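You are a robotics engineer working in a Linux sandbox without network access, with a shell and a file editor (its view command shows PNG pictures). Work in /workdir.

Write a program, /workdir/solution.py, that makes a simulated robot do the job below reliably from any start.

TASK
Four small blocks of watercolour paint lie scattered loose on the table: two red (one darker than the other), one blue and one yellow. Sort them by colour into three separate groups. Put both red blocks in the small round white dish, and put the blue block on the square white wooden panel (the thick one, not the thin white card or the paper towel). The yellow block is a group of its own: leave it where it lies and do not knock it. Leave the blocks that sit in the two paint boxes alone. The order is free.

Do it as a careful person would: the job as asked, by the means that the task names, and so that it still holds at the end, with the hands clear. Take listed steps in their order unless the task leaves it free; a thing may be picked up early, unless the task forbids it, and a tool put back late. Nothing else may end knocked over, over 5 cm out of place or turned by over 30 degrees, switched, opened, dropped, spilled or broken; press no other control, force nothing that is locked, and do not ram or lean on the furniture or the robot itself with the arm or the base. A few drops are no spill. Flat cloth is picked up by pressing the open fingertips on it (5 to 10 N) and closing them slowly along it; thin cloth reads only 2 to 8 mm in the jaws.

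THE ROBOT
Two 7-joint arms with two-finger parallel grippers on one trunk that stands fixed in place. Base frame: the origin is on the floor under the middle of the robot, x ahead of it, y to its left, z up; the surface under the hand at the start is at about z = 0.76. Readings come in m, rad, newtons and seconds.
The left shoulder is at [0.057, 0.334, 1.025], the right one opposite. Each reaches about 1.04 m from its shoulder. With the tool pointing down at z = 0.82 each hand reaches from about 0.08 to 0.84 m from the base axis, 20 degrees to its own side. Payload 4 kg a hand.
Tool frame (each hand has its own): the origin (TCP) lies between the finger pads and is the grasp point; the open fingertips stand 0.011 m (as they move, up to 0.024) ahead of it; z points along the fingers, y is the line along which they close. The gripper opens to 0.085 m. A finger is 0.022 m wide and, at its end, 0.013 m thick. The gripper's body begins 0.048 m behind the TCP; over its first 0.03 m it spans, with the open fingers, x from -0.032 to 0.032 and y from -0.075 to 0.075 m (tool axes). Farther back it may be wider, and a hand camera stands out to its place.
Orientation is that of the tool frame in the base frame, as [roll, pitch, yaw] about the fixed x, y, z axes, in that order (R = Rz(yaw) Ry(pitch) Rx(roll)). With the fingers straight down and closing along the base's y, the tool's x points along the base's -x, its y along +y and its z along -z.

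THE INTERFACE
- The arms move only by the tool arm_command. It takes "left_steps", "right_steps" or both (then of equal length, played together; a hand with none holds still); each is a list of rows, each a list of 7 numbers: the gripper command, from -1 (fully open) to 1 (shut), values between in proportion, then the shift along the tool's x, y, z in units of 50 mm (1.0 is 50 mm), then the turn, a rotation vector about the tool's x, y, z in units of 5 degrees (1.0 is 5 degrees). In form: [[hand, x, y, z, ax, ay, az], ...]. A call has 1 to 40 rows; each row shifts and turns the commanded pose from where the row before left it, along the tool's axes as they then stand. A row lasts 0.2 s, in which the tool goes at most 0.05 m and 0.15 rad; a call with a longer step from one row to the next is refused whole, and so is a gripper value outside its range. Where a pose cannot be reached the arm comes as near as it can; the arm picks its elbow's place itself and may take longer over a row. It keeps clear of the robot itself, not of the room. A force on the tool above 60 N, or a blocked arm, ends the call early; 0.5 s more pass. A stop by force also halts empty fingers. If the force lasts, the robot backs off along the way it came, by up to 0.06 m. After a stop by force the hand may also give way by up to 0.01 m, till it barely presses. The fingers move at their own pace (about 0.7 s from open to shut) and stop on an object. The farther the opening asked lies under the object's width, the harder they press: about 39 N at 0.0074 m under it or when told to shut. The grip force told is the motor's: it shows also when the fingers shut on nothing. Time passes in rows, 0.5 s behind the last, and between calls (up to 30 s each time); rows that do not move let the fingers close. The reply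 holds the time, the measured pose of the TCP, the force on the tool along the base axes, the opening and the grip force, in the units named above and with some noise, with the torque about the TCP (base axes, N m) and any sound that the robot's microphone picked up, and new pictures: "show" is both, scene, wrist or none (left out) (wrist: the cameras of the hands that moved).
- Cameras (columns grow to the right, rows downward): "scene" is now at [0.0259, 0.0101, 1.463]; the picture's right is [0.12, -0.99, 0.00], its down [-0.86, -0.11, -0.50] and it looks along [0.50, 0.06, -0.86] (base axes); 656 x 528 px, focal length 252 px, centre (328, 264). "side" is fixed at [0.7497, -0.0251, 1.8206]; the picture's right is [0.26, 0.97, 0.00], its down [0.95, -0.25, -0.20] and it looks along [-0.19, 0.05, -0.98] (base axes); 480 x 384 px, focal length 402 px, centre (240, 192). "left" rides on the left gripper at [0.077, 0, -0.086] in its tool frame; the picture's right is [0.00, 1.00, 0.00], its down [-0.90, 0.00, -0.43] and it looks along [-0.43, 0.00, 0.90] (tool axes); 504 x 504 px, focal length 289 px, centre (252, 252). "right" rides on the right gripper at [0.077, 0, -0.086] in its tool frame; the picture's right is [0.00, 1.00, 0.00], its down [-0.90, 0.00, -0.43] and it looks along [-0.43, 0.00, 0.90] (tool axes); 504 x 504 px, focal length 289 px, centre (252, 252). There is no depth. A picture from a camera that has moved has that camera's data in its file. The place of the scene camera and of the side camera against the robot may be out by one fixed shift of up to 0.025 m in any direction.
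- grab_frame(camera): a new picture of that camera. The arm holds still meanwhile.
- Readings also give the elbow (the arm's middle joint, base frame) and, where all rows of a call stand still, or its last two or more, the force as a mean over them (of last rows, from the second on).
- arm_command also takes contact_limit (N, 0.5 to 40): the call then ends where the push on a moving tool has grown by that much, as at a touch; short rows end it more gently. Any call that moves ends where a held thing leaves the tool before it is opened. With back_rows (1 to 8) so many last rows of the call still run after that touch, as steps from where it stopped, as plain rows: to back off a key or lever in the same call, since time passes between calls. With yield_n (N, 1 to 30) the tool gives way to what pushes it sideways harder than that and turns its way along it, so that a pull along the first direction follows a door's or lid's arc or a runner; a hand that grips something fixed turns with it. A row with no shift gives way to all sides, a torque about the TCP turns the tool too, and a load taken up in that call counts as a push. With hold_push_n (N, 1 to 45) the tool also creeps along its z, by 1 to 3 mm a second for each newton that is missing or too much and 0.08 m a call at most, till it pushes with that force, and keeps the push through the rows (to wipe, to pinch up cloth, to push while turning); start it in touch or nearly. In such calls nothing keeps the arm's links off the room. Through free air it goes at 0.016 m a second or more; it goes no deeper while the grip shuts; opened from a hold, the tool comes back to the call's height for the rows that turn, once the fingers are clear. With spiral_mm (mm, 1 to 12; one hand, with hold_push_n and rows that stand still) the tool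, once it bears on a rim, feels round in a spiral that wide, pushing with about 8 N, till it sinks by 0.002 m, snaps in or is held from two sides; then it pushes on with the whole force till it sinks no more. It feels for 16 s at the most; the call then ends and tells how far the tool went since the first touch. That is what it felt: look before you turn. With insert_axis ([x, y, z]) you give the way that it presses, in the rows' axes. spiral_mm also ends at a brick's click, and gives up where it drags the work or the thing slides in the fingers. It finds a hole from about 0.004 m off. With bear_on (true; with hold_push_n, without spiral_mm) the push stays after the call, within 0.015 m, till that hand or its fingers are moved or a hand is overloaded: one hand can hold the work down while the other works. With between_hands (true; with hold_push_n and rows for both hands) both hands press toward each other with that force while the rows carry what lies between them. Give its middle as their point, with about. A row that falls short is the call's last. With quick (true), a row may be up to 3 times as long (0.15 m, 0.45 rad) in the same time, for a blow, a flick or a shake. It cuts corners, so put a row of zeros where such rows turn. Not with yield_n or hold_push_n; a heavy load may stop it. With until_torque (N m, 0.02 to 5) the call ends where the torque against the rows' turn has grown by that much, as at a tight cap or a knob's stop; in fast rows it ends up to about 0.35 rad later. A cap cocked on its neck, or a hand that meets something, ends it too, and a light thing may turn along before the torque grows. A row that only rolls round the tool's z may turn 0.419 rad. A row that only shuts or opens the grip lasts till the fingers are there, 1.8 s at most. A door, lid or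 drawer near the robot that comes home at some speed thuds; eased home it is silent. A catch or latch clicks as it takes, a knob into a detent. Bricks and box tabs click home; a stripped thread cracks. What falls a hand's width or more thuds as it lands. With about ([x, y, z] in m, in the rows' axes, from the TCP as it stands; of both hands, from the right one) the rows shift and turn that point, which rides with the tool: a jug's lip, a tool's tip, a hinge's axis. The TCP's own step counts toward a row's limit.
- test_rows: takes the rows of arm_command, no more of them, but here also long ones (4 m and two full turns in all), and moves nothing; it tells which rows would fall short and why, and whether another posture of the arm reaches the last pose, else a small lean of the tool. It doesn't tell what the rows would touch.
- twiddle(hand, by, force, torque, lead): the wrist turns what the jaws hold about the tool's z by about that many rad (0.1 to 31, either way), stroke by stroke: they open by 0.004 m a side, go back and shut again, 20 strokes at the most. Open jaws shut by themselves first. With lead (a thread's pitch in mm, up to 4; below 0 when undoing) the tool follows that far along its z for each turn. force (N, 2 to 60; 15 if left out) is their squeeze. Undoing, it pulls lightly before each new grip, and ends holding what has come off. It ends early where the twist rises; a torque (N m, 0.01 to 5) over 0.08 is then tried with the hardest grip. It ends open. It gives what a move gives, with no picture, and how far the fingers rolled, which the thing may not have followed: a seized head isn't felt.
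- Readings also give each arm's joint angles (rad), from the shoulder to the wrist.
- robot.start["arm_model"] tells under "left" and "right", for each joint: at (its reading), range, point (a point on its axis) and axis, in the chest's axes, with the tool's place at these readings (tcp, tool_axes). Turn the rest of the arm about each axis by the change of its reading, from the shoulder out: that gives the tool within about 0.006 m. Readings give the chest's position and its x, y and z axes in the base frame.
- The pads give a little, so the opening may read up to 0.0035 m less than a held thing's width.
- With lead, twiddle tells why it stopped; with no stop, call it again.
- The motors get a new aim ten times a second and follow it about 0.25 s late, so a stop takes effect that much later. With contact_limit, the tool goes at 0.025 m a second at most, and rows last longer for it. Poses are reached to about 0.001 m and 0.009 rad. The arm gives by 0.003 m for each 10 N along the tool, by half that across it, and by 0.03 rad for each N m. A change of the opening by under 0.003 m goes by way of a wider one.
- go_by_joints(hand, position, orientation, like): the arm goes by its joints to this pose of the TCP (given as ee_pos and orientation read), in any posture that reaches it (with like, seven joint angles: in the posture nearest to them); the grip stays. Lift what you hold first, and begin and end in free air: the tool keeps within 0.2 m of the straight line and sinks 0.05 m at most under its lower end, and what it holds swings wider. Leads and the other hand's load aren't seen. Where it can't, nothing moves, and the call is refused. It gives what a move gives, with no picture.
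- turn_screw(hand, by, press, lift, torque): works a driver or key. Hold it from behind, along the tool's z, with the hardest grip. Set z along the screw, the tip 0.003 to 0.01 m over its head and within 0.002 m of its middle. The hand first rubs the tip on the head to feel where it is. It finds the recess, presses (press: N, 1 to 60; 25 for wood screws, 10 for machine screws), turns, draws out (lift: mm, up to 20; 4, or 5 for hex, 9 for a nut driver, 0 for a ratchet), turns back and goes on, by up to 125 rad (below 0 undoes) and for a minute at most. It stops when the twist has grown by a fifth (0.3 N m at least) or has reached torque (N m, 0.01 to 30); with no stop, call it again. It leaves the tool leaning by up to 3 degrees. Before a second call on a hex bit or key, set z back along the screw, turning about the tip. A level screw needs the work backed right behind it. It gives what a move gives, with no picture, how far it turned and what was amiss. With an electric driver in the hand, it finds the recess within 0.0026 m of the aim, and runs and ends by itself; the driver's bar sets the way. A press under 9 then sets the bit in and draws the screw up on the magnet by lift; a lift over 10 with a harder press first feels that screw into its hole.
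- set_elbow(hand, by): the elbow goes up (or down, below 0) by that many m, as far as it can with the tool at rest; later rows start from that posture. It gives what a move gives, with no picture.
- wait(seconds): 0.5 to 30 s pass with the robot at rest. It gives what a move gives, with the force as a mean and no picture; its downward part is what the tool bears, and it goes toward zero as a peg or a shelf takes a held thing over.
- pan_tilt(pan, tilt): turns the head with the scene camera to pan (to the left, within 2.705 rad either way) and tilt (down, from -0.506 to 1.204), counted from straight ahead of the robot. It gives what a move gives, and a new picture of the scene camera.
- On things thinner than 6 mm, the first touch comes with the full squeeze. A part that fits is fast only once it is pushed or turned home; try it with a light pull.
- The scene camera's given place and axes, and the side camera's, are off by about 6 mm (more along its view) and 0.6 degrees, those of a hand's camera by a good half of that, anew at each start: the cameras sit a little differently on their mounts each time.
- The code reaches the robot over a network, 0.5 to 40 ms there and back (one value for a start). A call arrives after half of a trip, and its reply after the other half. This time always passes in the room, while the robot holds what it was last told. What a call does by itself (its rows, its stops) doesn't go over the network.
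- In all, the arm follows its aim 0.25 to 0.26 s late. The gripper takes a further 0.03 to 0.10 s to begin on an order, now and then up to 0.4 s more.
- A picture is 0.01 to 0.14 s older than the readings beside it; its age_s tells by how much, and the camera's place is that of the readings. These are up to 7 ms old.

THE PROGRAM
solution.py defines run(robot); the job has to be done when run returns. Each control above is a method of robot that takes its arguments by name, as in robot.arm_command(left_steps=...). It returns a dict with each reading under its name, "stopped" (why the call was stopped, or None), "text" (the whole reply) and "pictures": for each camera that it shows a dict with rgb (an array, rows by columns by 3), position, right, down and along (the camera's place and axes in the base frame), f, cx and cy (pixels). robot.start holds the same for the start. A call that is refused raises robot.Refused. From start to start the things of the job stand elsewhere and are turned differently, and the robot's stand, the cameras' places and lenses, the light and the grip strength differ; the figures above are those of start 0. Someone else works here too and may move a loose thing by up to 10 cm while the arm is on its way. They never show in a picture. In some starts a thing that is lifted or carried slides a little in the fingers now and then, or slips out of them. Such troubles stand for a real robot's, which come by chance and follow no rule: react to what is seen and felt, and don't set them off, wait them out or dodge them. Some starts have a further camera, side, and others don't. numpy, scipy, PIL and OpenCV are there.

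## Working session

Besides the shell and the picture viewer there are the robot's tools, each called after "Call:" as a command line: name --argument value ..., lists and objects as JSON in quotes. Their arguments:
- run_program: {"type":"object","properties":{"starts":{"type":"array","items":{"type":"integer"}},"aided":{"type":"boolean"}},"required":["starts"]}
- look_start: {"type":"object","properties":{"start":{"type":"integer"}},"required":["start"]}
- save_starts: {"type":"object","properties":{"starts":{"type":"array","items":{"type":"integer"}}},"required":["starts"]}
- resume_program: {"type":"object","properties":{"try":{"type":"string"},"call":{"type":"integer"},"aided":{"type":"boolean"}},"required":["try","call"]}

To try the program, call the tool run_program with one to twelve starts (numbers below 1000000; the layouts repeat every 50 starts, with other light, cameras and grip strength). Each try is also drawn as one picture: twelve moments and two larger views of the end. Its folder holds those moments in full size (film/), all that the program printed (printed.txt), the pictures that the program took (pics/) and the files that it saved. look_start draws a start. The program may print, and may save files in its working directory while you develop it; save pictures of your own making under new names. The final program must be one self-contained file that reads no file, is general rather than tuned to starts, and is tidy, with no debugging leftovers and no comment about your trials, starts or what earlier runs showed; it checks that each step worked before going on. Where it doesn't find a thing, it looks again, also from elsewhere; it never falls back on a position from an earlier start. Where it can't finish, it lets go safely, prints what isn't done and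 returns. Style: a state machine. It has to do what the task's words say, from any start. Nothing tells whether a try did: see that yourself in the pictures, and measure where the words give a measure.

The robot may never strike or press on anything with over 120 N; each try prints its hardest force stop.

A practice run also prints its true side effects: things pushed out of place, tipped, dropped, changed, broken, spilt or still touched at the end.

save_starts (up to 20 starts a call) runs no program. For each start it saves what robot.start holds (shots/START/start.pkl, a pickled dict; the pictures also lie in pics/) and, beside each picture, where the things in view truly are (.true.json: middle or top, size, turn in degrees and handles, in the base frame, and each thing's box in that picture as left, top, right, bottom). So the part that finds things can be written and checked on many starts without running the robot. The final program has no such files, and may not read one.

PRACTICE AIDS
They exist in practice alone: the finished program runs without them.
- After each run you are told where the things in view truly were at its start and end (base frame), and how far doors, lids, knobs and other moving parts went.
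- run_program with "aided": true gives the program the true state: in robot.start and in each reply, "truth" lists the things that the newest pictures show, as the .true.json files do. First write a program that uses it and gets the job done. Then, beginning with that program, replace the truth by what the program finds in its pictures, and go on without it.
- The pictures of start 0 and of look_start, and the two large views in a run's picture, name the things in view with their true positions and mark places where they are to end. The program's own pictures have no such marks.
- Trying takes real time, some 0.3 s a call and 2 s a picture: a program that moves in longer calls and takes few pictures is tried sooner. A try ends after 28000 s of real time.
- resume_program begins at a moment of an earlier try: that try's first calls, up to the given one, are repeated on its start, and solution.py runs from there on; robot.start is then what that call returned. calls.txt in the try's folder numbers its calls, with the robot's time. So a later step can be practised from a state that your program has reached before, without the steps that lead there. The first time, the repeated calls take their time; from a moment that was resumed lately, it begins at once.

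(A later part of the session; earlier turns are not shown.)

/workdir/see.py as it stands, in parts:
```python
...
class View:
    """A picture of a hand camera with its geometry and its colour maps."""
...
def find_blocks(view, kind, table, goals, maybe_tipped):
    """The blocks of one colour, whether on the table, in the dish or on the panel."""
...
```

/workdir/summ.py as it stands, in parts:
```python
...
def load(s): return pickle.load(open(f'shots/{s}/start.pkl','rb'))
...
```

Call:
run_program --starts '[40,41,42,43,44,45,46,47,48,49]'

```text
start 40: the program ran to its end; ended at 192 s after 116 calls; force stops 0; side effects: none; picture: runs/016_start40/film.png
truly, at the start (base frame, m): crimson paint pan middle [0.571, -0.007, 0.765], turned -69.0 degrees; mixing dish middle [0.771, 0.04, 0.775], turned -79.0 degrees; scarlet paint pan middle [0.732, -0.063, 0.765], turned 74.0 degrees; cobalt blue paint pan middle [0.631, -0.285, 0.765], turned -173.0 degrees; white painting panel middle [0.727, -0.4, 0.765], turned -157.0 degrees; lemon yellow paint pan middle [0.78, -0.15, 0.765], turned 168.0 degrees
truly, at the end (base frame, m): crimson paint pan middle [0.769, 0.03, 0.772], turned -108.0 degrees; mixing dish middle [0.771, 0.04, 0.775], turned -80.0 degrees; scarlet paint pan middle [0.775, 0.052, 0.772], turned 69.0 degrees; cobalt blue paint pan middle [0.726, -0.401, 0.774], turned -96.0 degrees; white painting panel middle [0.727, -0.4, 0.765], turned -157.0 degrees; lemon yellow paint pan middle [0.78, -0.15, 0.765], turned 168.0 degrees
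truly, parts that move: dryer filter lid turns from 0 (shut) to 110 (open) degrees: -0 at the start, -0 to -0 on the way, -0 at the end
Done: both red blocks are in the dish and the blue block is on the panel.

start 41: the program ran to its end; ended at 202 s after 116 calls; force stops 0; side effects: none; picture: runs/016_start41/film.png
truly, at the start (base frame, m): crimson paint pan middle [0.774, 0.185, 0.765], turned 150.0 degrees; mixing dish middle [0.6, 0.139, 0.775], turned -115.0 degrees; scarlet paint pan middle [0.759, -0.365, 0.765], turned -41.0 degrees; cobalt blue paint pan middle [0.572, 0.05, 0.765], turned 12.0 degrees; white painting panel middle [0.678, -0.235, 0.765], turned 23.0 degrees; lemon yellow paint pan middle [0.635, -0.356, 0.765], turned -46.0 degrees
truly, at the end (base frame, m): crimson paint pan middle [0.593, 0.147, 0.772], turned 131.0 degrees; mixing dish middle [0.603, 0.137, 0.775], turned -117.0 degrees; scarlet paint pan middle [0.612, 0.129, 0.772], turned -46.0 degrees; cobalt blue paint pan middle [0.679, -0.235, 0.774], turned -82.0 degrees; white painting panel middle [0.678, -0.235, 0.765], turned 23.0 degrees; lemon yellow paint pan middle [0.635, -0.356, 0.765], turned -46.0 degrees
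truly, parts that move: dryer filter lid turns from 0 (shut) to 110 (open) degrees: -0 at the start, -0 to -0 on the way, -0 at the end; dryer heat switch slides from 0 (shut) to 16 (open) mm: 16 at the start, 16 to 16 on the way, 16 at the end; ink pad lid turns from 0 (shut) to 125 (open) degrees: -0 at the start, -0 to -0 on the way, -0 at the end
Done: both red blocks are in the dish and the blue block is on the panel.

start 42: the program ran to its end; ended at 186 s after 115 calls; force stops 0; side effects: none; picture: runs/016_start42/film.png
truly, at the start (base frame, m): crimson paint pan middle [0.537, 0.421, 0.765], turned 69.0 degrees; mixing dish middle [0.669, 0.512, 0.775], turned 99.0 degrees; scarlet paint pan middle [0.724, 0.017, 0.765], turned 69.0 degrees; cobalt blue paint pan middle [0.738, 0.293, 0.765], turned -56.0 degrees; white painting panel middle [0.575, 0.132, 0.765], turned -11.0 degrees; lemon yellow paint pan middle [0.558, 0.002, 0.765], turned 87.0 degrees; eraser middle [0.85, 0.5, 0.766], turned -60.0 degrees
truly, at the end (base frame, m): crimson paint pan middle [0.669, 0.524, 0.772], turned 113.0 degrees; mixing dish middle [0.669, 0.513, 0.775], turned 101.0 degrees; scarlet paint pan middle [0.675, 0.502, 0.772], turned 119.0 degrees; cobalt blue paint pan middle [0.577, 0.131, 0.774], turned -112.0 degrees; white painting panel middle [0.575, 0.132, 0.765], turned -11.0 degrees; lemon yellow paint pan middle [0.558, 0.002, 0.765], turned 87.0 degrees
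truly, parts that move: dryer filter lid turns from 0 (shut) to 110 (open) degrees: -0 at the start, -0 to -0 on the way, -0 at the end; ink pad lid turns from 0 (shut) to 125 (open) degrees: -0 at the start, -0 to -0 on the way, -0 at the end
Done: both red blocks are in the dish and the blue block is on the panel.

start 43: the program ran to its end; ended at 255 s after 160 calls; force stops 0; side effects: none; picture: runs/016_start43/film.png
truly, at the start (base frame, m): crimson paint pan middle [0.634, 0.118, 0.765], turned -151.0 degrees; mixing dish middle [0.827, 0.292, 0.775], turned 94.0 degrees; scarlet paint pan middle [0.737, 0.085, 0.765], turned 43.0 degrees; cobalt blue paint pan middle [0.837, -0.144, 0.765], turned -98.0 degrees; white painting panel middle [0.753, -0.231, 0.765], turned 177.0 degrees; lemon yellow paint pan middle [0.84, 0.127, 0.765], turned -14.0 degrees
truly, at the end (base frame, m): crimson paint pan middle [0.831, 0.301, 0.772], turned -98.0 degrees; mixing dish middle [0.829, 0.29, 0.775], turned 96.0 degrees; scarlet paint pan middle [0.829, 0.278, 0.772], turned 84.0 degrees; cobalt blue paint pan middle [0.756, -0.232, 0.774], turned -82.0 degrees; white painting panel middle [0.753, -0.231, 0.765], turned 177.0 degrees; lemon yellow paint pan middle [0.84, 0.127, 0.765], turned -14.0 degrees
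truly, parts that move: dryer filter lid turns from 0 (shut) to 110 (open) degrees: -0 at the start, -0 to -0 on the way, -0 at the end
grasp: the fingers did not shut on the red block
carry: the left arm was stopped: stopped in row 13 (left hand): the held thing left the tool; the commanded pose is now the measured one
Done: both red blocks are in the dish and the blue block is on the panel.

start 44: the program ran to its end; ended at 234 s after 138 calls; force stops 0; side effects: none; picture: runs/016_start44/film.png
truly, at the start (base frame, m): crimson paint pan middle [0.579, 0.101, 0.765], turned -172.0 degrees; mixing dish middle [0.669, 0.307, 0.775], turned -7.0 degrees; scarlet paint pan middle [0.767, 0.028, 0.765], turned -19.0 degrees; cobalt blue paint pan middle [0.66, 0.162, 0.765], turned 93.0 degrees; white painting panel middle [0.606, -0.288, 0.765], turned -61.0 degrees; lemon yellow paint pan middle [0.619, -0.093, 0.765], turned -170.0 degrees
truly, at the end (base frame, m): crimson paint pan middle [0.676, 0.296, 0.772], turned -97.0 degrees; mixing dish middle [0.673, 0.308, 0.775], turned -10.0 degrees; scarlet paint pan middle [0.674, 0.32, 0.772], turned -102.0 degrees; cobalt blue paint pan middle [0.604, -0.29, 0.774], turned 95.0 degrees; white painting panel middle [0.606, -0.288, 0.765], turned -61.0 degrees; lemon yellow paint pan middle [0.619, -0.093, 0.765], turned -170.0 degrees
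truly, parts that move: ink pad lid turns from 0 (shut) to 125 (open) degrees: -0 at the start, -0 to -0 on the way, -0 at the end
grasp: the fingers did not shut on the red block
Done: both red blocks are in the dish and the blue block is on the panel.

start 45: the program ran to its end; ended at 227 s after 135 calls; force stops 0; side effects: none; picture: runs/016_start45/film.png
truly, at the start (base frame, m): crimson paint pan middle [0.529, -0.105, 0.765], turned -126.0 degrees; mixing dish middle [0.722, 0.196, 0.775], turned 65.0 degrees; scarlet paint pan middle [0.563, -0.009, 0.765], turned -58.0 degrees; cobalt blue paint pan middle [0.576, -0.092, 0.765], turned 25.0 degrees; white painting panel middle [0.629, -0.24, 0.765], turned 63.0 degrees; lemon yellow paint pan middle [0.652, -0.111, 0.765], turned 45.0 degrees
truly, at the end (base frame, m): crimson paint pan middle [0.724, 0.21, 0.772], turned -92.0 degrees; mixing dish middle [0.723, 0.197, 0.775], turned 66.0 degrees; scarlet paint pan middle [0.722, 0.185, 0.772], turned -106.0 degrees; cobalt blue paint pan middle [0.631, -0.242, 0.774], turned 9.0 degrees; white painting panel middle [0.629, -0.24, 0.765], turned 63.0 degrees; lemon yellow paint pan middle [0.652, -0.111, 0.765], turned 45.0 degrees
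truly, parts that move: dryer heat switch slides from 0 (shut) to 16 (open) mm: 16 at the start, 16 to 16 on the way, 16 at the end; dryer speed switch slides from 0 (shut) to 16 (open) mm: -0 at the start, -0 to -0 on the way, -0 at the end; ink pad lid turns from 0 (shut) to 125 (open) degrees: -0 at the start, -0 to -0 on the way, -0 at the end
grasp: the fingers did not shut on the red block
Done: both red blocks are in the dish and the blue block is on the panel.

start 46: the program ran to its end; ended at 222 s after 136 calls; force stops 0; side effects: none; picture: runs/016_start46/film.png
truly, at the start (base frame, m): crimson paint pan middle [0.593, -0.092, 0.765], turned -29.0 degrees; mixing dish middle [0.742, 0.163, 0.775], turned -6.0 degrees; scarlet paint pan middle [0.743, -0.13, 0.765], turned -117.0 degrees; cobalt blue paint pan middle [0.663, -0.051, 0.765], turned -175.0 degrees; white painting panel middle [0.673, -0.327, 0.765], turned 175.0 degrees; lemon yellow paint pan middle [0.537, -0.341, 0.765], turned -134.0 degrees
truly, at the end (base frame, m): crimson paint pan middle [0.743, 0.17, 0.772], turned 82.0 degrees; mixing dish middle [0.741, 0.159, 0.775], turned -4.0 degrees; scarlet paint pan middle [0.74, 0.146, 0.772], turned -95.0 degrees; cobalt blue paint pan middle [0.676, -0.327, 0.774], turned 90.0 degrees; white painting panel middle [0.673, -0.327, 0.765], turned 175.0 degrees; lemon yellow paint pan middle [0.537, -0.341, 0.765], turned -134.0 degrees
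truly, parts that move: ink pad lid turns from 0 (shut) to 125 (open) degrees: -0 at the start, -0 to -0 on the way, -0 at the end; dryer speed switch slides from 0 (shut) to 16 (open) mm: -0 at the start, -0 to -0 on the way, -0 at the end; cool shot button slides from 0 (shut) to 4 (open) mm: -0 at the start, -0 to -0 on the way, -0 at the end
set_down: the blue block is gone from the fingers
Done: both red blocks are in the dish and the blue block is on the panel.

start 47: the program ran to its end; ended at 238 s after 146 calls; force stops 0; side effects: none; picture: runs/016_start47/film.png
truly, at the start (base frame, m): crimson paint pan middle [0.668, 0.255, 0.765], turned 153.0 degrees; mixing dish middle [0.684, 0.516, 0.775], turned -148.0 degrees; scarlet paint pan middle [0.78, 0.139, 0.765], turned 82.0 degrees; cobalt blue paint pan middle [0.673, -0.006, 0.765], turned -163.0 degrees; white painting panel middle [0.604, -0.145, 0.765], turned 60.0 degrees; lemon yellow paint pan middle [0.729, -0.024, 0.765], turned -84.0 degrees; eraser middle [0.9, 0.5, 0.766], turned -60.0 degrees; pencil middle [0.9, 0.33, 0.764], turned -78.0 degrees
truly, at the end (base frame, m): crimson paint pan middle [0.685, 0.525, 0.772], turned 110.0 degrees; mixing dish middle [0.685, 0.515, 0.775], turned -146.0 degrees; scarlet paint pan middle [0.689, 0.504, 0.772], turned 109.0 degrees; cobalt blue paint pan middle [0.603, -0.145, 0.774], turned 110.0 degrees; white painting panel middle [0.604, -0.145, 0.765], turned 60.0 degrees; lemon yellow paint pan middle [0.729, -0.024, 0.765], turned -84.0 degrees
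truly, parts that move: ink pad lid turns from 0 (shut) to 125 (open) degrees: -0 at the start, -0 to -0 on the way, -0 at the end
carry: the right arm was stopped: stopped in row 14 (right hand): the held thing left the tool; the commanded pose is now the measured one
Done: both red blocks are in the dish and the blue block is on the panel.

start 48: the program ran to its end; ended at 227 s after 134 calls; force stops 0; side effects: none; picture: runs/016_start48/film.png
truly, at the start (base frame, m): crimson paint pan middle [0.654, -0.01, 0.765], turned 173.0 degrees; mixing dish middle [0.722, 0.226, 0.775], turned 90.0 degrees; scarlet paint pan middle [0.628, 0.095, 0.765], turned -77.0 degrees; cobalt blue paint pan middle [0.614, 0.204, 0.765], turned 57.0 degrees; white painting panel middle [0.593, -0.243, 0.765], turned 170.0 degrees; lemon yellow paint pan middle [0.698, -0.093, 0.765], turned -65.0 degrees; pencil middle [0.85, 0.28, 0.764], turned -78.0 degrees
truly, at the end (base frame, m): crimson paint pan middle [0.729, 0.231, 0.772], turned -102.0 degrees; mixing dish middle [0.723, 0.224, 0.775], turned 88.0 degrees; scarlet paint pan middle [0.722, 0.21, 0.772], turned -102.0 degrees; cobalt blue paint pan middle [0.593, -0.242, 0.774], turned 42.0 degrees; white painting panel middle [0.593, -0.243, 0.765], turned 170.0 degrees; lemon yellow paint pan middle [0.698, -0.093, 0.765], turned -65.0 degrees
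truly, parts that move: ink pad lid turns from 0 (shut) to 125 (open) degrees: -0 at the start, -0 to -0 on the way, -0 at the end; dryer filter lid turns from 0 (shut) to 110 (open) degrees: -0 at the start, -0 to -0 on the way, -0 at the end
grasp: the fingers did not shut on the red block
Done: both red blocks are in the dish and the blue block is on the panel.

start 49: the program ran to its end; ended at 189 s after 116 calls; force stops 0; side effects: none; picture: runs/016_start49/film.png
truly, at the start (base frame, m): crimson paint pan middle [0.72, -0.208, 0.765], turned -120.0 degrees; mixing dish middle [0.725, 0.168, 0.775], turned -165.0 degrees; scarlet paint pan middle [0.677, 0.051, 0.765], turned 40.0 degrees; cobalt blue paint pan middle [0.67, -0.069, 0.765], turned 87.0 degrees; white painting panel middle [0.676, -0.474, 0.765], turned -95.0 degrees; lemon yellow paint pan middle [0.623, -0.044, 0.765], turned -145.0 degrees
truly, at the end (base frame, m): crimson paint pan middle [0.727, 0.161, 0.772], turned -94.0 degrees; mixing dish middle [0.727, 0.172, 0.775], turned -163.0 degrees; scarlet paint pan middle [0.73, 0.183, 0.772], turned 87.0 degrees; cobalt blue paint pan middle [0.678, -0.476, 0.774], turned 77.0 degrees; white painting panel middle [0.676, -0.474, 0.765], turned -95.0 degrees; lemon yellow paint pan middle [0.623, -0.044, 0.765], turned -145.0 degrees
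truly, parts that move: dryer filter lid turns from 0 (shut) to 110 (open) degrees: -0 at the start, -0 to -0 on the way, -0 at the end
Done: both red blocks are in the dish and the blue block is on the panel.
```

```bash
cd /workdir; cat runs/016_start46/pics/$(ls runs/016_start46/pics | grep json | tail -1); echo; head -5 runs/016_start46/calls.txt | cut -c1-200; cat > t16.py <<'E'
import cv2,numpy as np,glob
tiles=[]
for d in sorted(glob.glob('runs/01[56]_*')):
    P=sorted(glob.glob(d+'/pics/*.png'))[-2:]
    t=np.hstack([cv2.resize(cv2.imread(p)[70:330,122:382],(190,190),interpolation=cv2.INTER_AREA) for p in P])
    cv2.putText(t,d.split('start')[1],(4,16),0,0.6,(0,255,255),2); tiles.append(t)
cv2.imwrite('pics/final20.png',np.vstack([np.hstack(tiles[k:k+4]) for k in range(0,20,4)]))
E
python3 t16.py; md5sum solution.py good_v1.py runs/016_start49/solution.py
```

```text
{"position": [0.7316, -0.3296, 0.9957], "right": [-0.0009, -1.0, -0.0004], "down": [-0.8998, 0.0007, 0.4363], "along": [-0.4363, 0.0008, -0.8998], "f": 288.6, "cx": 252.0, "cy": 252.0, "age_s": 0.018}
1 6.7 s go_by_joints
2 13.2 s go_by_joints
3 14.7 s arm_command
4 15.4 s arm_command
5 15.4 s grab_frame
198ecdbc0c064f1ae9df5fdfb9d1e22b  solution.py
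198ecdbc0c064f1ae9df5fdfb9d1e22b  good_v1.py
198ecdbc0c064f1ae9df5fdfb9d1e22b  runs/016_start49/solution.py
```

View /workdir/pics/final20.png

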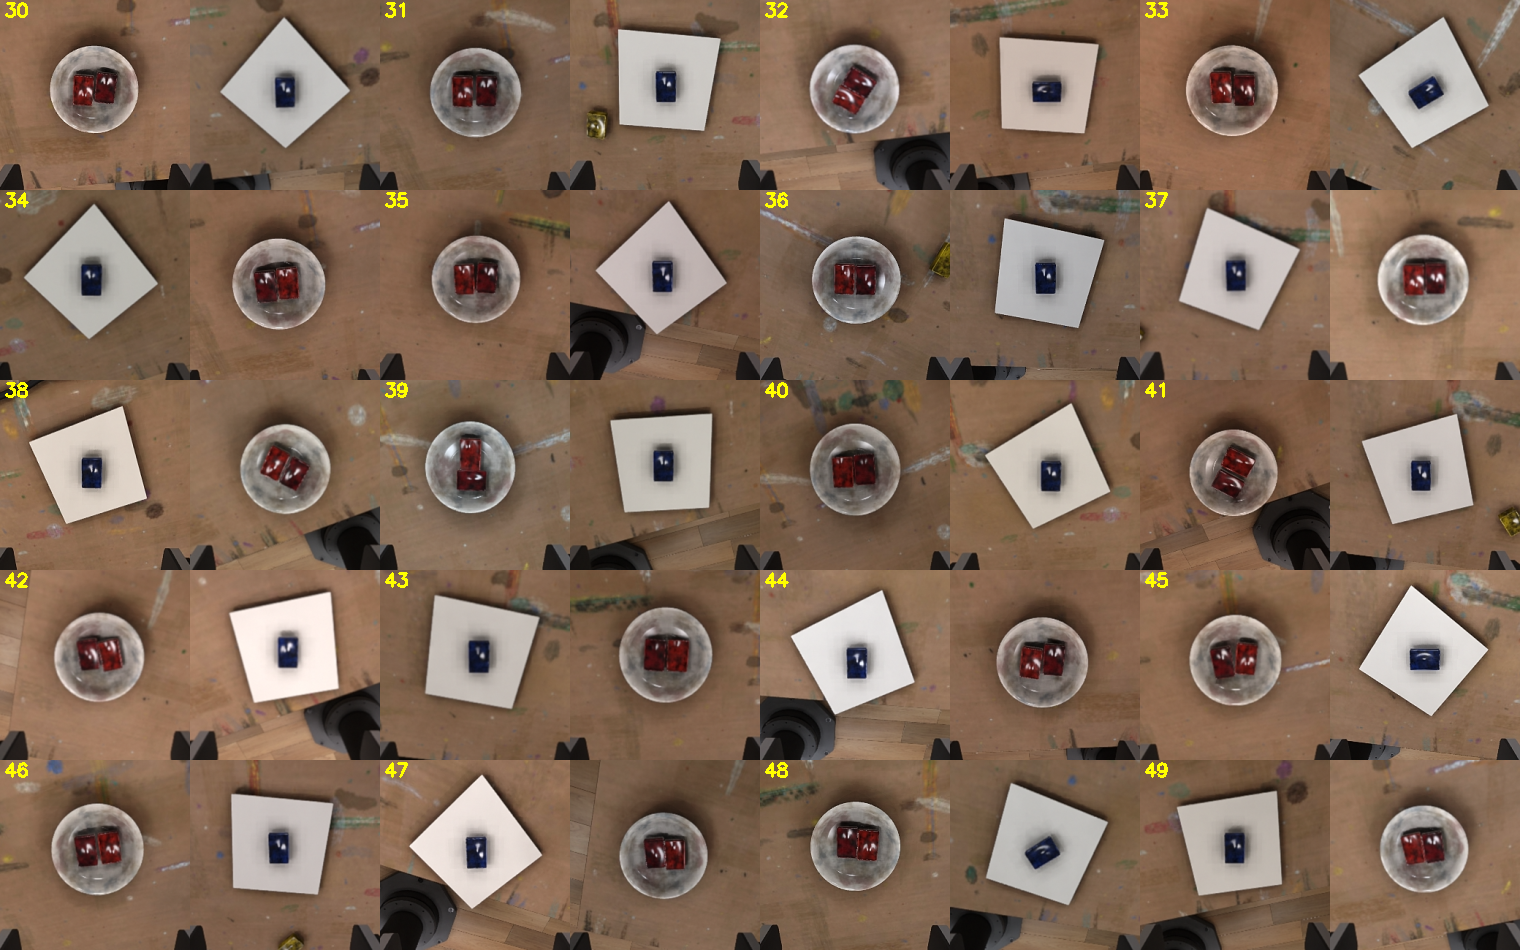

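```bash
cd /workdir; cat > t17.py <<'E'
import cv2,numpy as np,glob,json,sys
from multiprocessing import Pool
from see import *
def one(a):
    s,kind=a
    d=glob.glob(f'runs/01[56]_start{s}')[0]; out=[f'== {s} {kind}']
    for p in sorted(glob.glob(d+'/pics/*.png'))[:]:
        n=int(p.split('/')[-1][:3])
        if n<35: continue
        pic={k:(np.array(v) if isinstance(v,list) else v) for k,v in json.load(open(p[:-3]+'json')).items()}
        pic['rgb']=cv2.imread(p)[...,::-1].copy()
        v=View(pic,'left',0.085)
        b=find_blocks(v,kind,0.76,[],False)
        if b and pic['position'][2]>0.9: out.append(f"{n}:"+'&'.join(f"({t.xy[0]:.3f},{t.xy[1]:.3f})" for t in b))
    return ' '.join(out)
for l in Pool().map(one,[(32,'red'),(33,'blue'),(36,'blue'),(43,'red'),(44,'red'),(45,'red'),(48,'red'),(46,'blue'),(47,'blue')]): print(l,'\n')
E
python3 t17.py
```

```text
== 32 red 38:(0.609,-0.288) 41:(0.609,-0.288) 71:(0.744,-0.140) 74:(0.744,-0.140) 91:(0.678,-0.118) 98:(0.677,-0.114) 102:(0.677,-0.114) 

== 33 blue 103:(0.706,0.288) 106:(0.706,0.290) 122:(0.700,0.385) 126:(0.701,0.382) 129:(0.701,0.383) 153:(0.655,-0.022) 161:(0.651,-0.026) 

== 36 blue 37:(0.533,-0.006) 40:(0.533,-0.006) 56:(0.607,0.016) 60:(0.606,0.016) 63:(0.607,0.016) 86:(0.606,0.015) 119:(0.606,0.015) 122:(0.606,0.016) 126:(0.606,0.016) 149:(0.625,-0.315) 156:(0.625,-0.315) 

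== 43 red 38:(0.741,0.083)&(0.636,0.116) 42:(0.741,0.083)&(0.635,0.117) 59:(0.739,0.085)&(0.632,0.034) 63:(0.741,0.085)&(0.631,0.034) 66:(0.742,0.086)&(0.630,0.034) 84:(0.740,0.083)&(0.716,0.150) 88:(0.740,0.082)&(0.716,0.150) 91:(0.740,0.082)&(0.716,0.150) 120:(0.739,0.084) 123:(0.738,0.084) 

== 44 red 38:(0.583,0.101) 42:(0.583,0.102) 59:(0.641,0.021) 63:(0.641,0.020)&(0.773,0.029) 66:(0.641,0.020) 95:(0.769,0.030) 99:(0.768,0.032) 

== 45 red 37:(0.563,-0.008)&(0.529,-0.105) 40:(0.562,-0.008)&(0.529,-0.105) 72:(0.562,-0.006)&(0.527,-0.105) 75:(0.527,-0.104) 104:(0.562,-0.011) 107:(0.561,-0.011) 123:(0.630,-0.038) 127:(0.629,-0.039) 130:(0.628,-0.039) 

== 48 red 39:(0.657,-0.009)&(0.631,0.096) 43:(0.631,0.096)&(0.657,-0.009) 60:(0.657,-0.012)&(0.610,0.046) 64:(0.657,-0.010)&(0.610,0.048) 67:(0.657,-0.009)&(0.609,0.047) 95:(0.654,-0.012)&(0.726,0.217) 98:(0.655,-0.012) 

== 46 blue 37:(0.660,-0.051) 40:(0.660,-0.051) 61:(0.658,-0.293) 64:(0.656,-0.295) 68:(0.655,-0.295) 91:(0.675,-0.323) 159:(0.674,-0.323) 

== 47 blue 37:(0.674,-0.008) 40:(0.675,-0.008) 59:(0.623,-0.081) 137:(0.623,-0.085) 141:(0.623,-0.087) 163:(0.598,-0.147) 166:(0.599,-0.147) 
```

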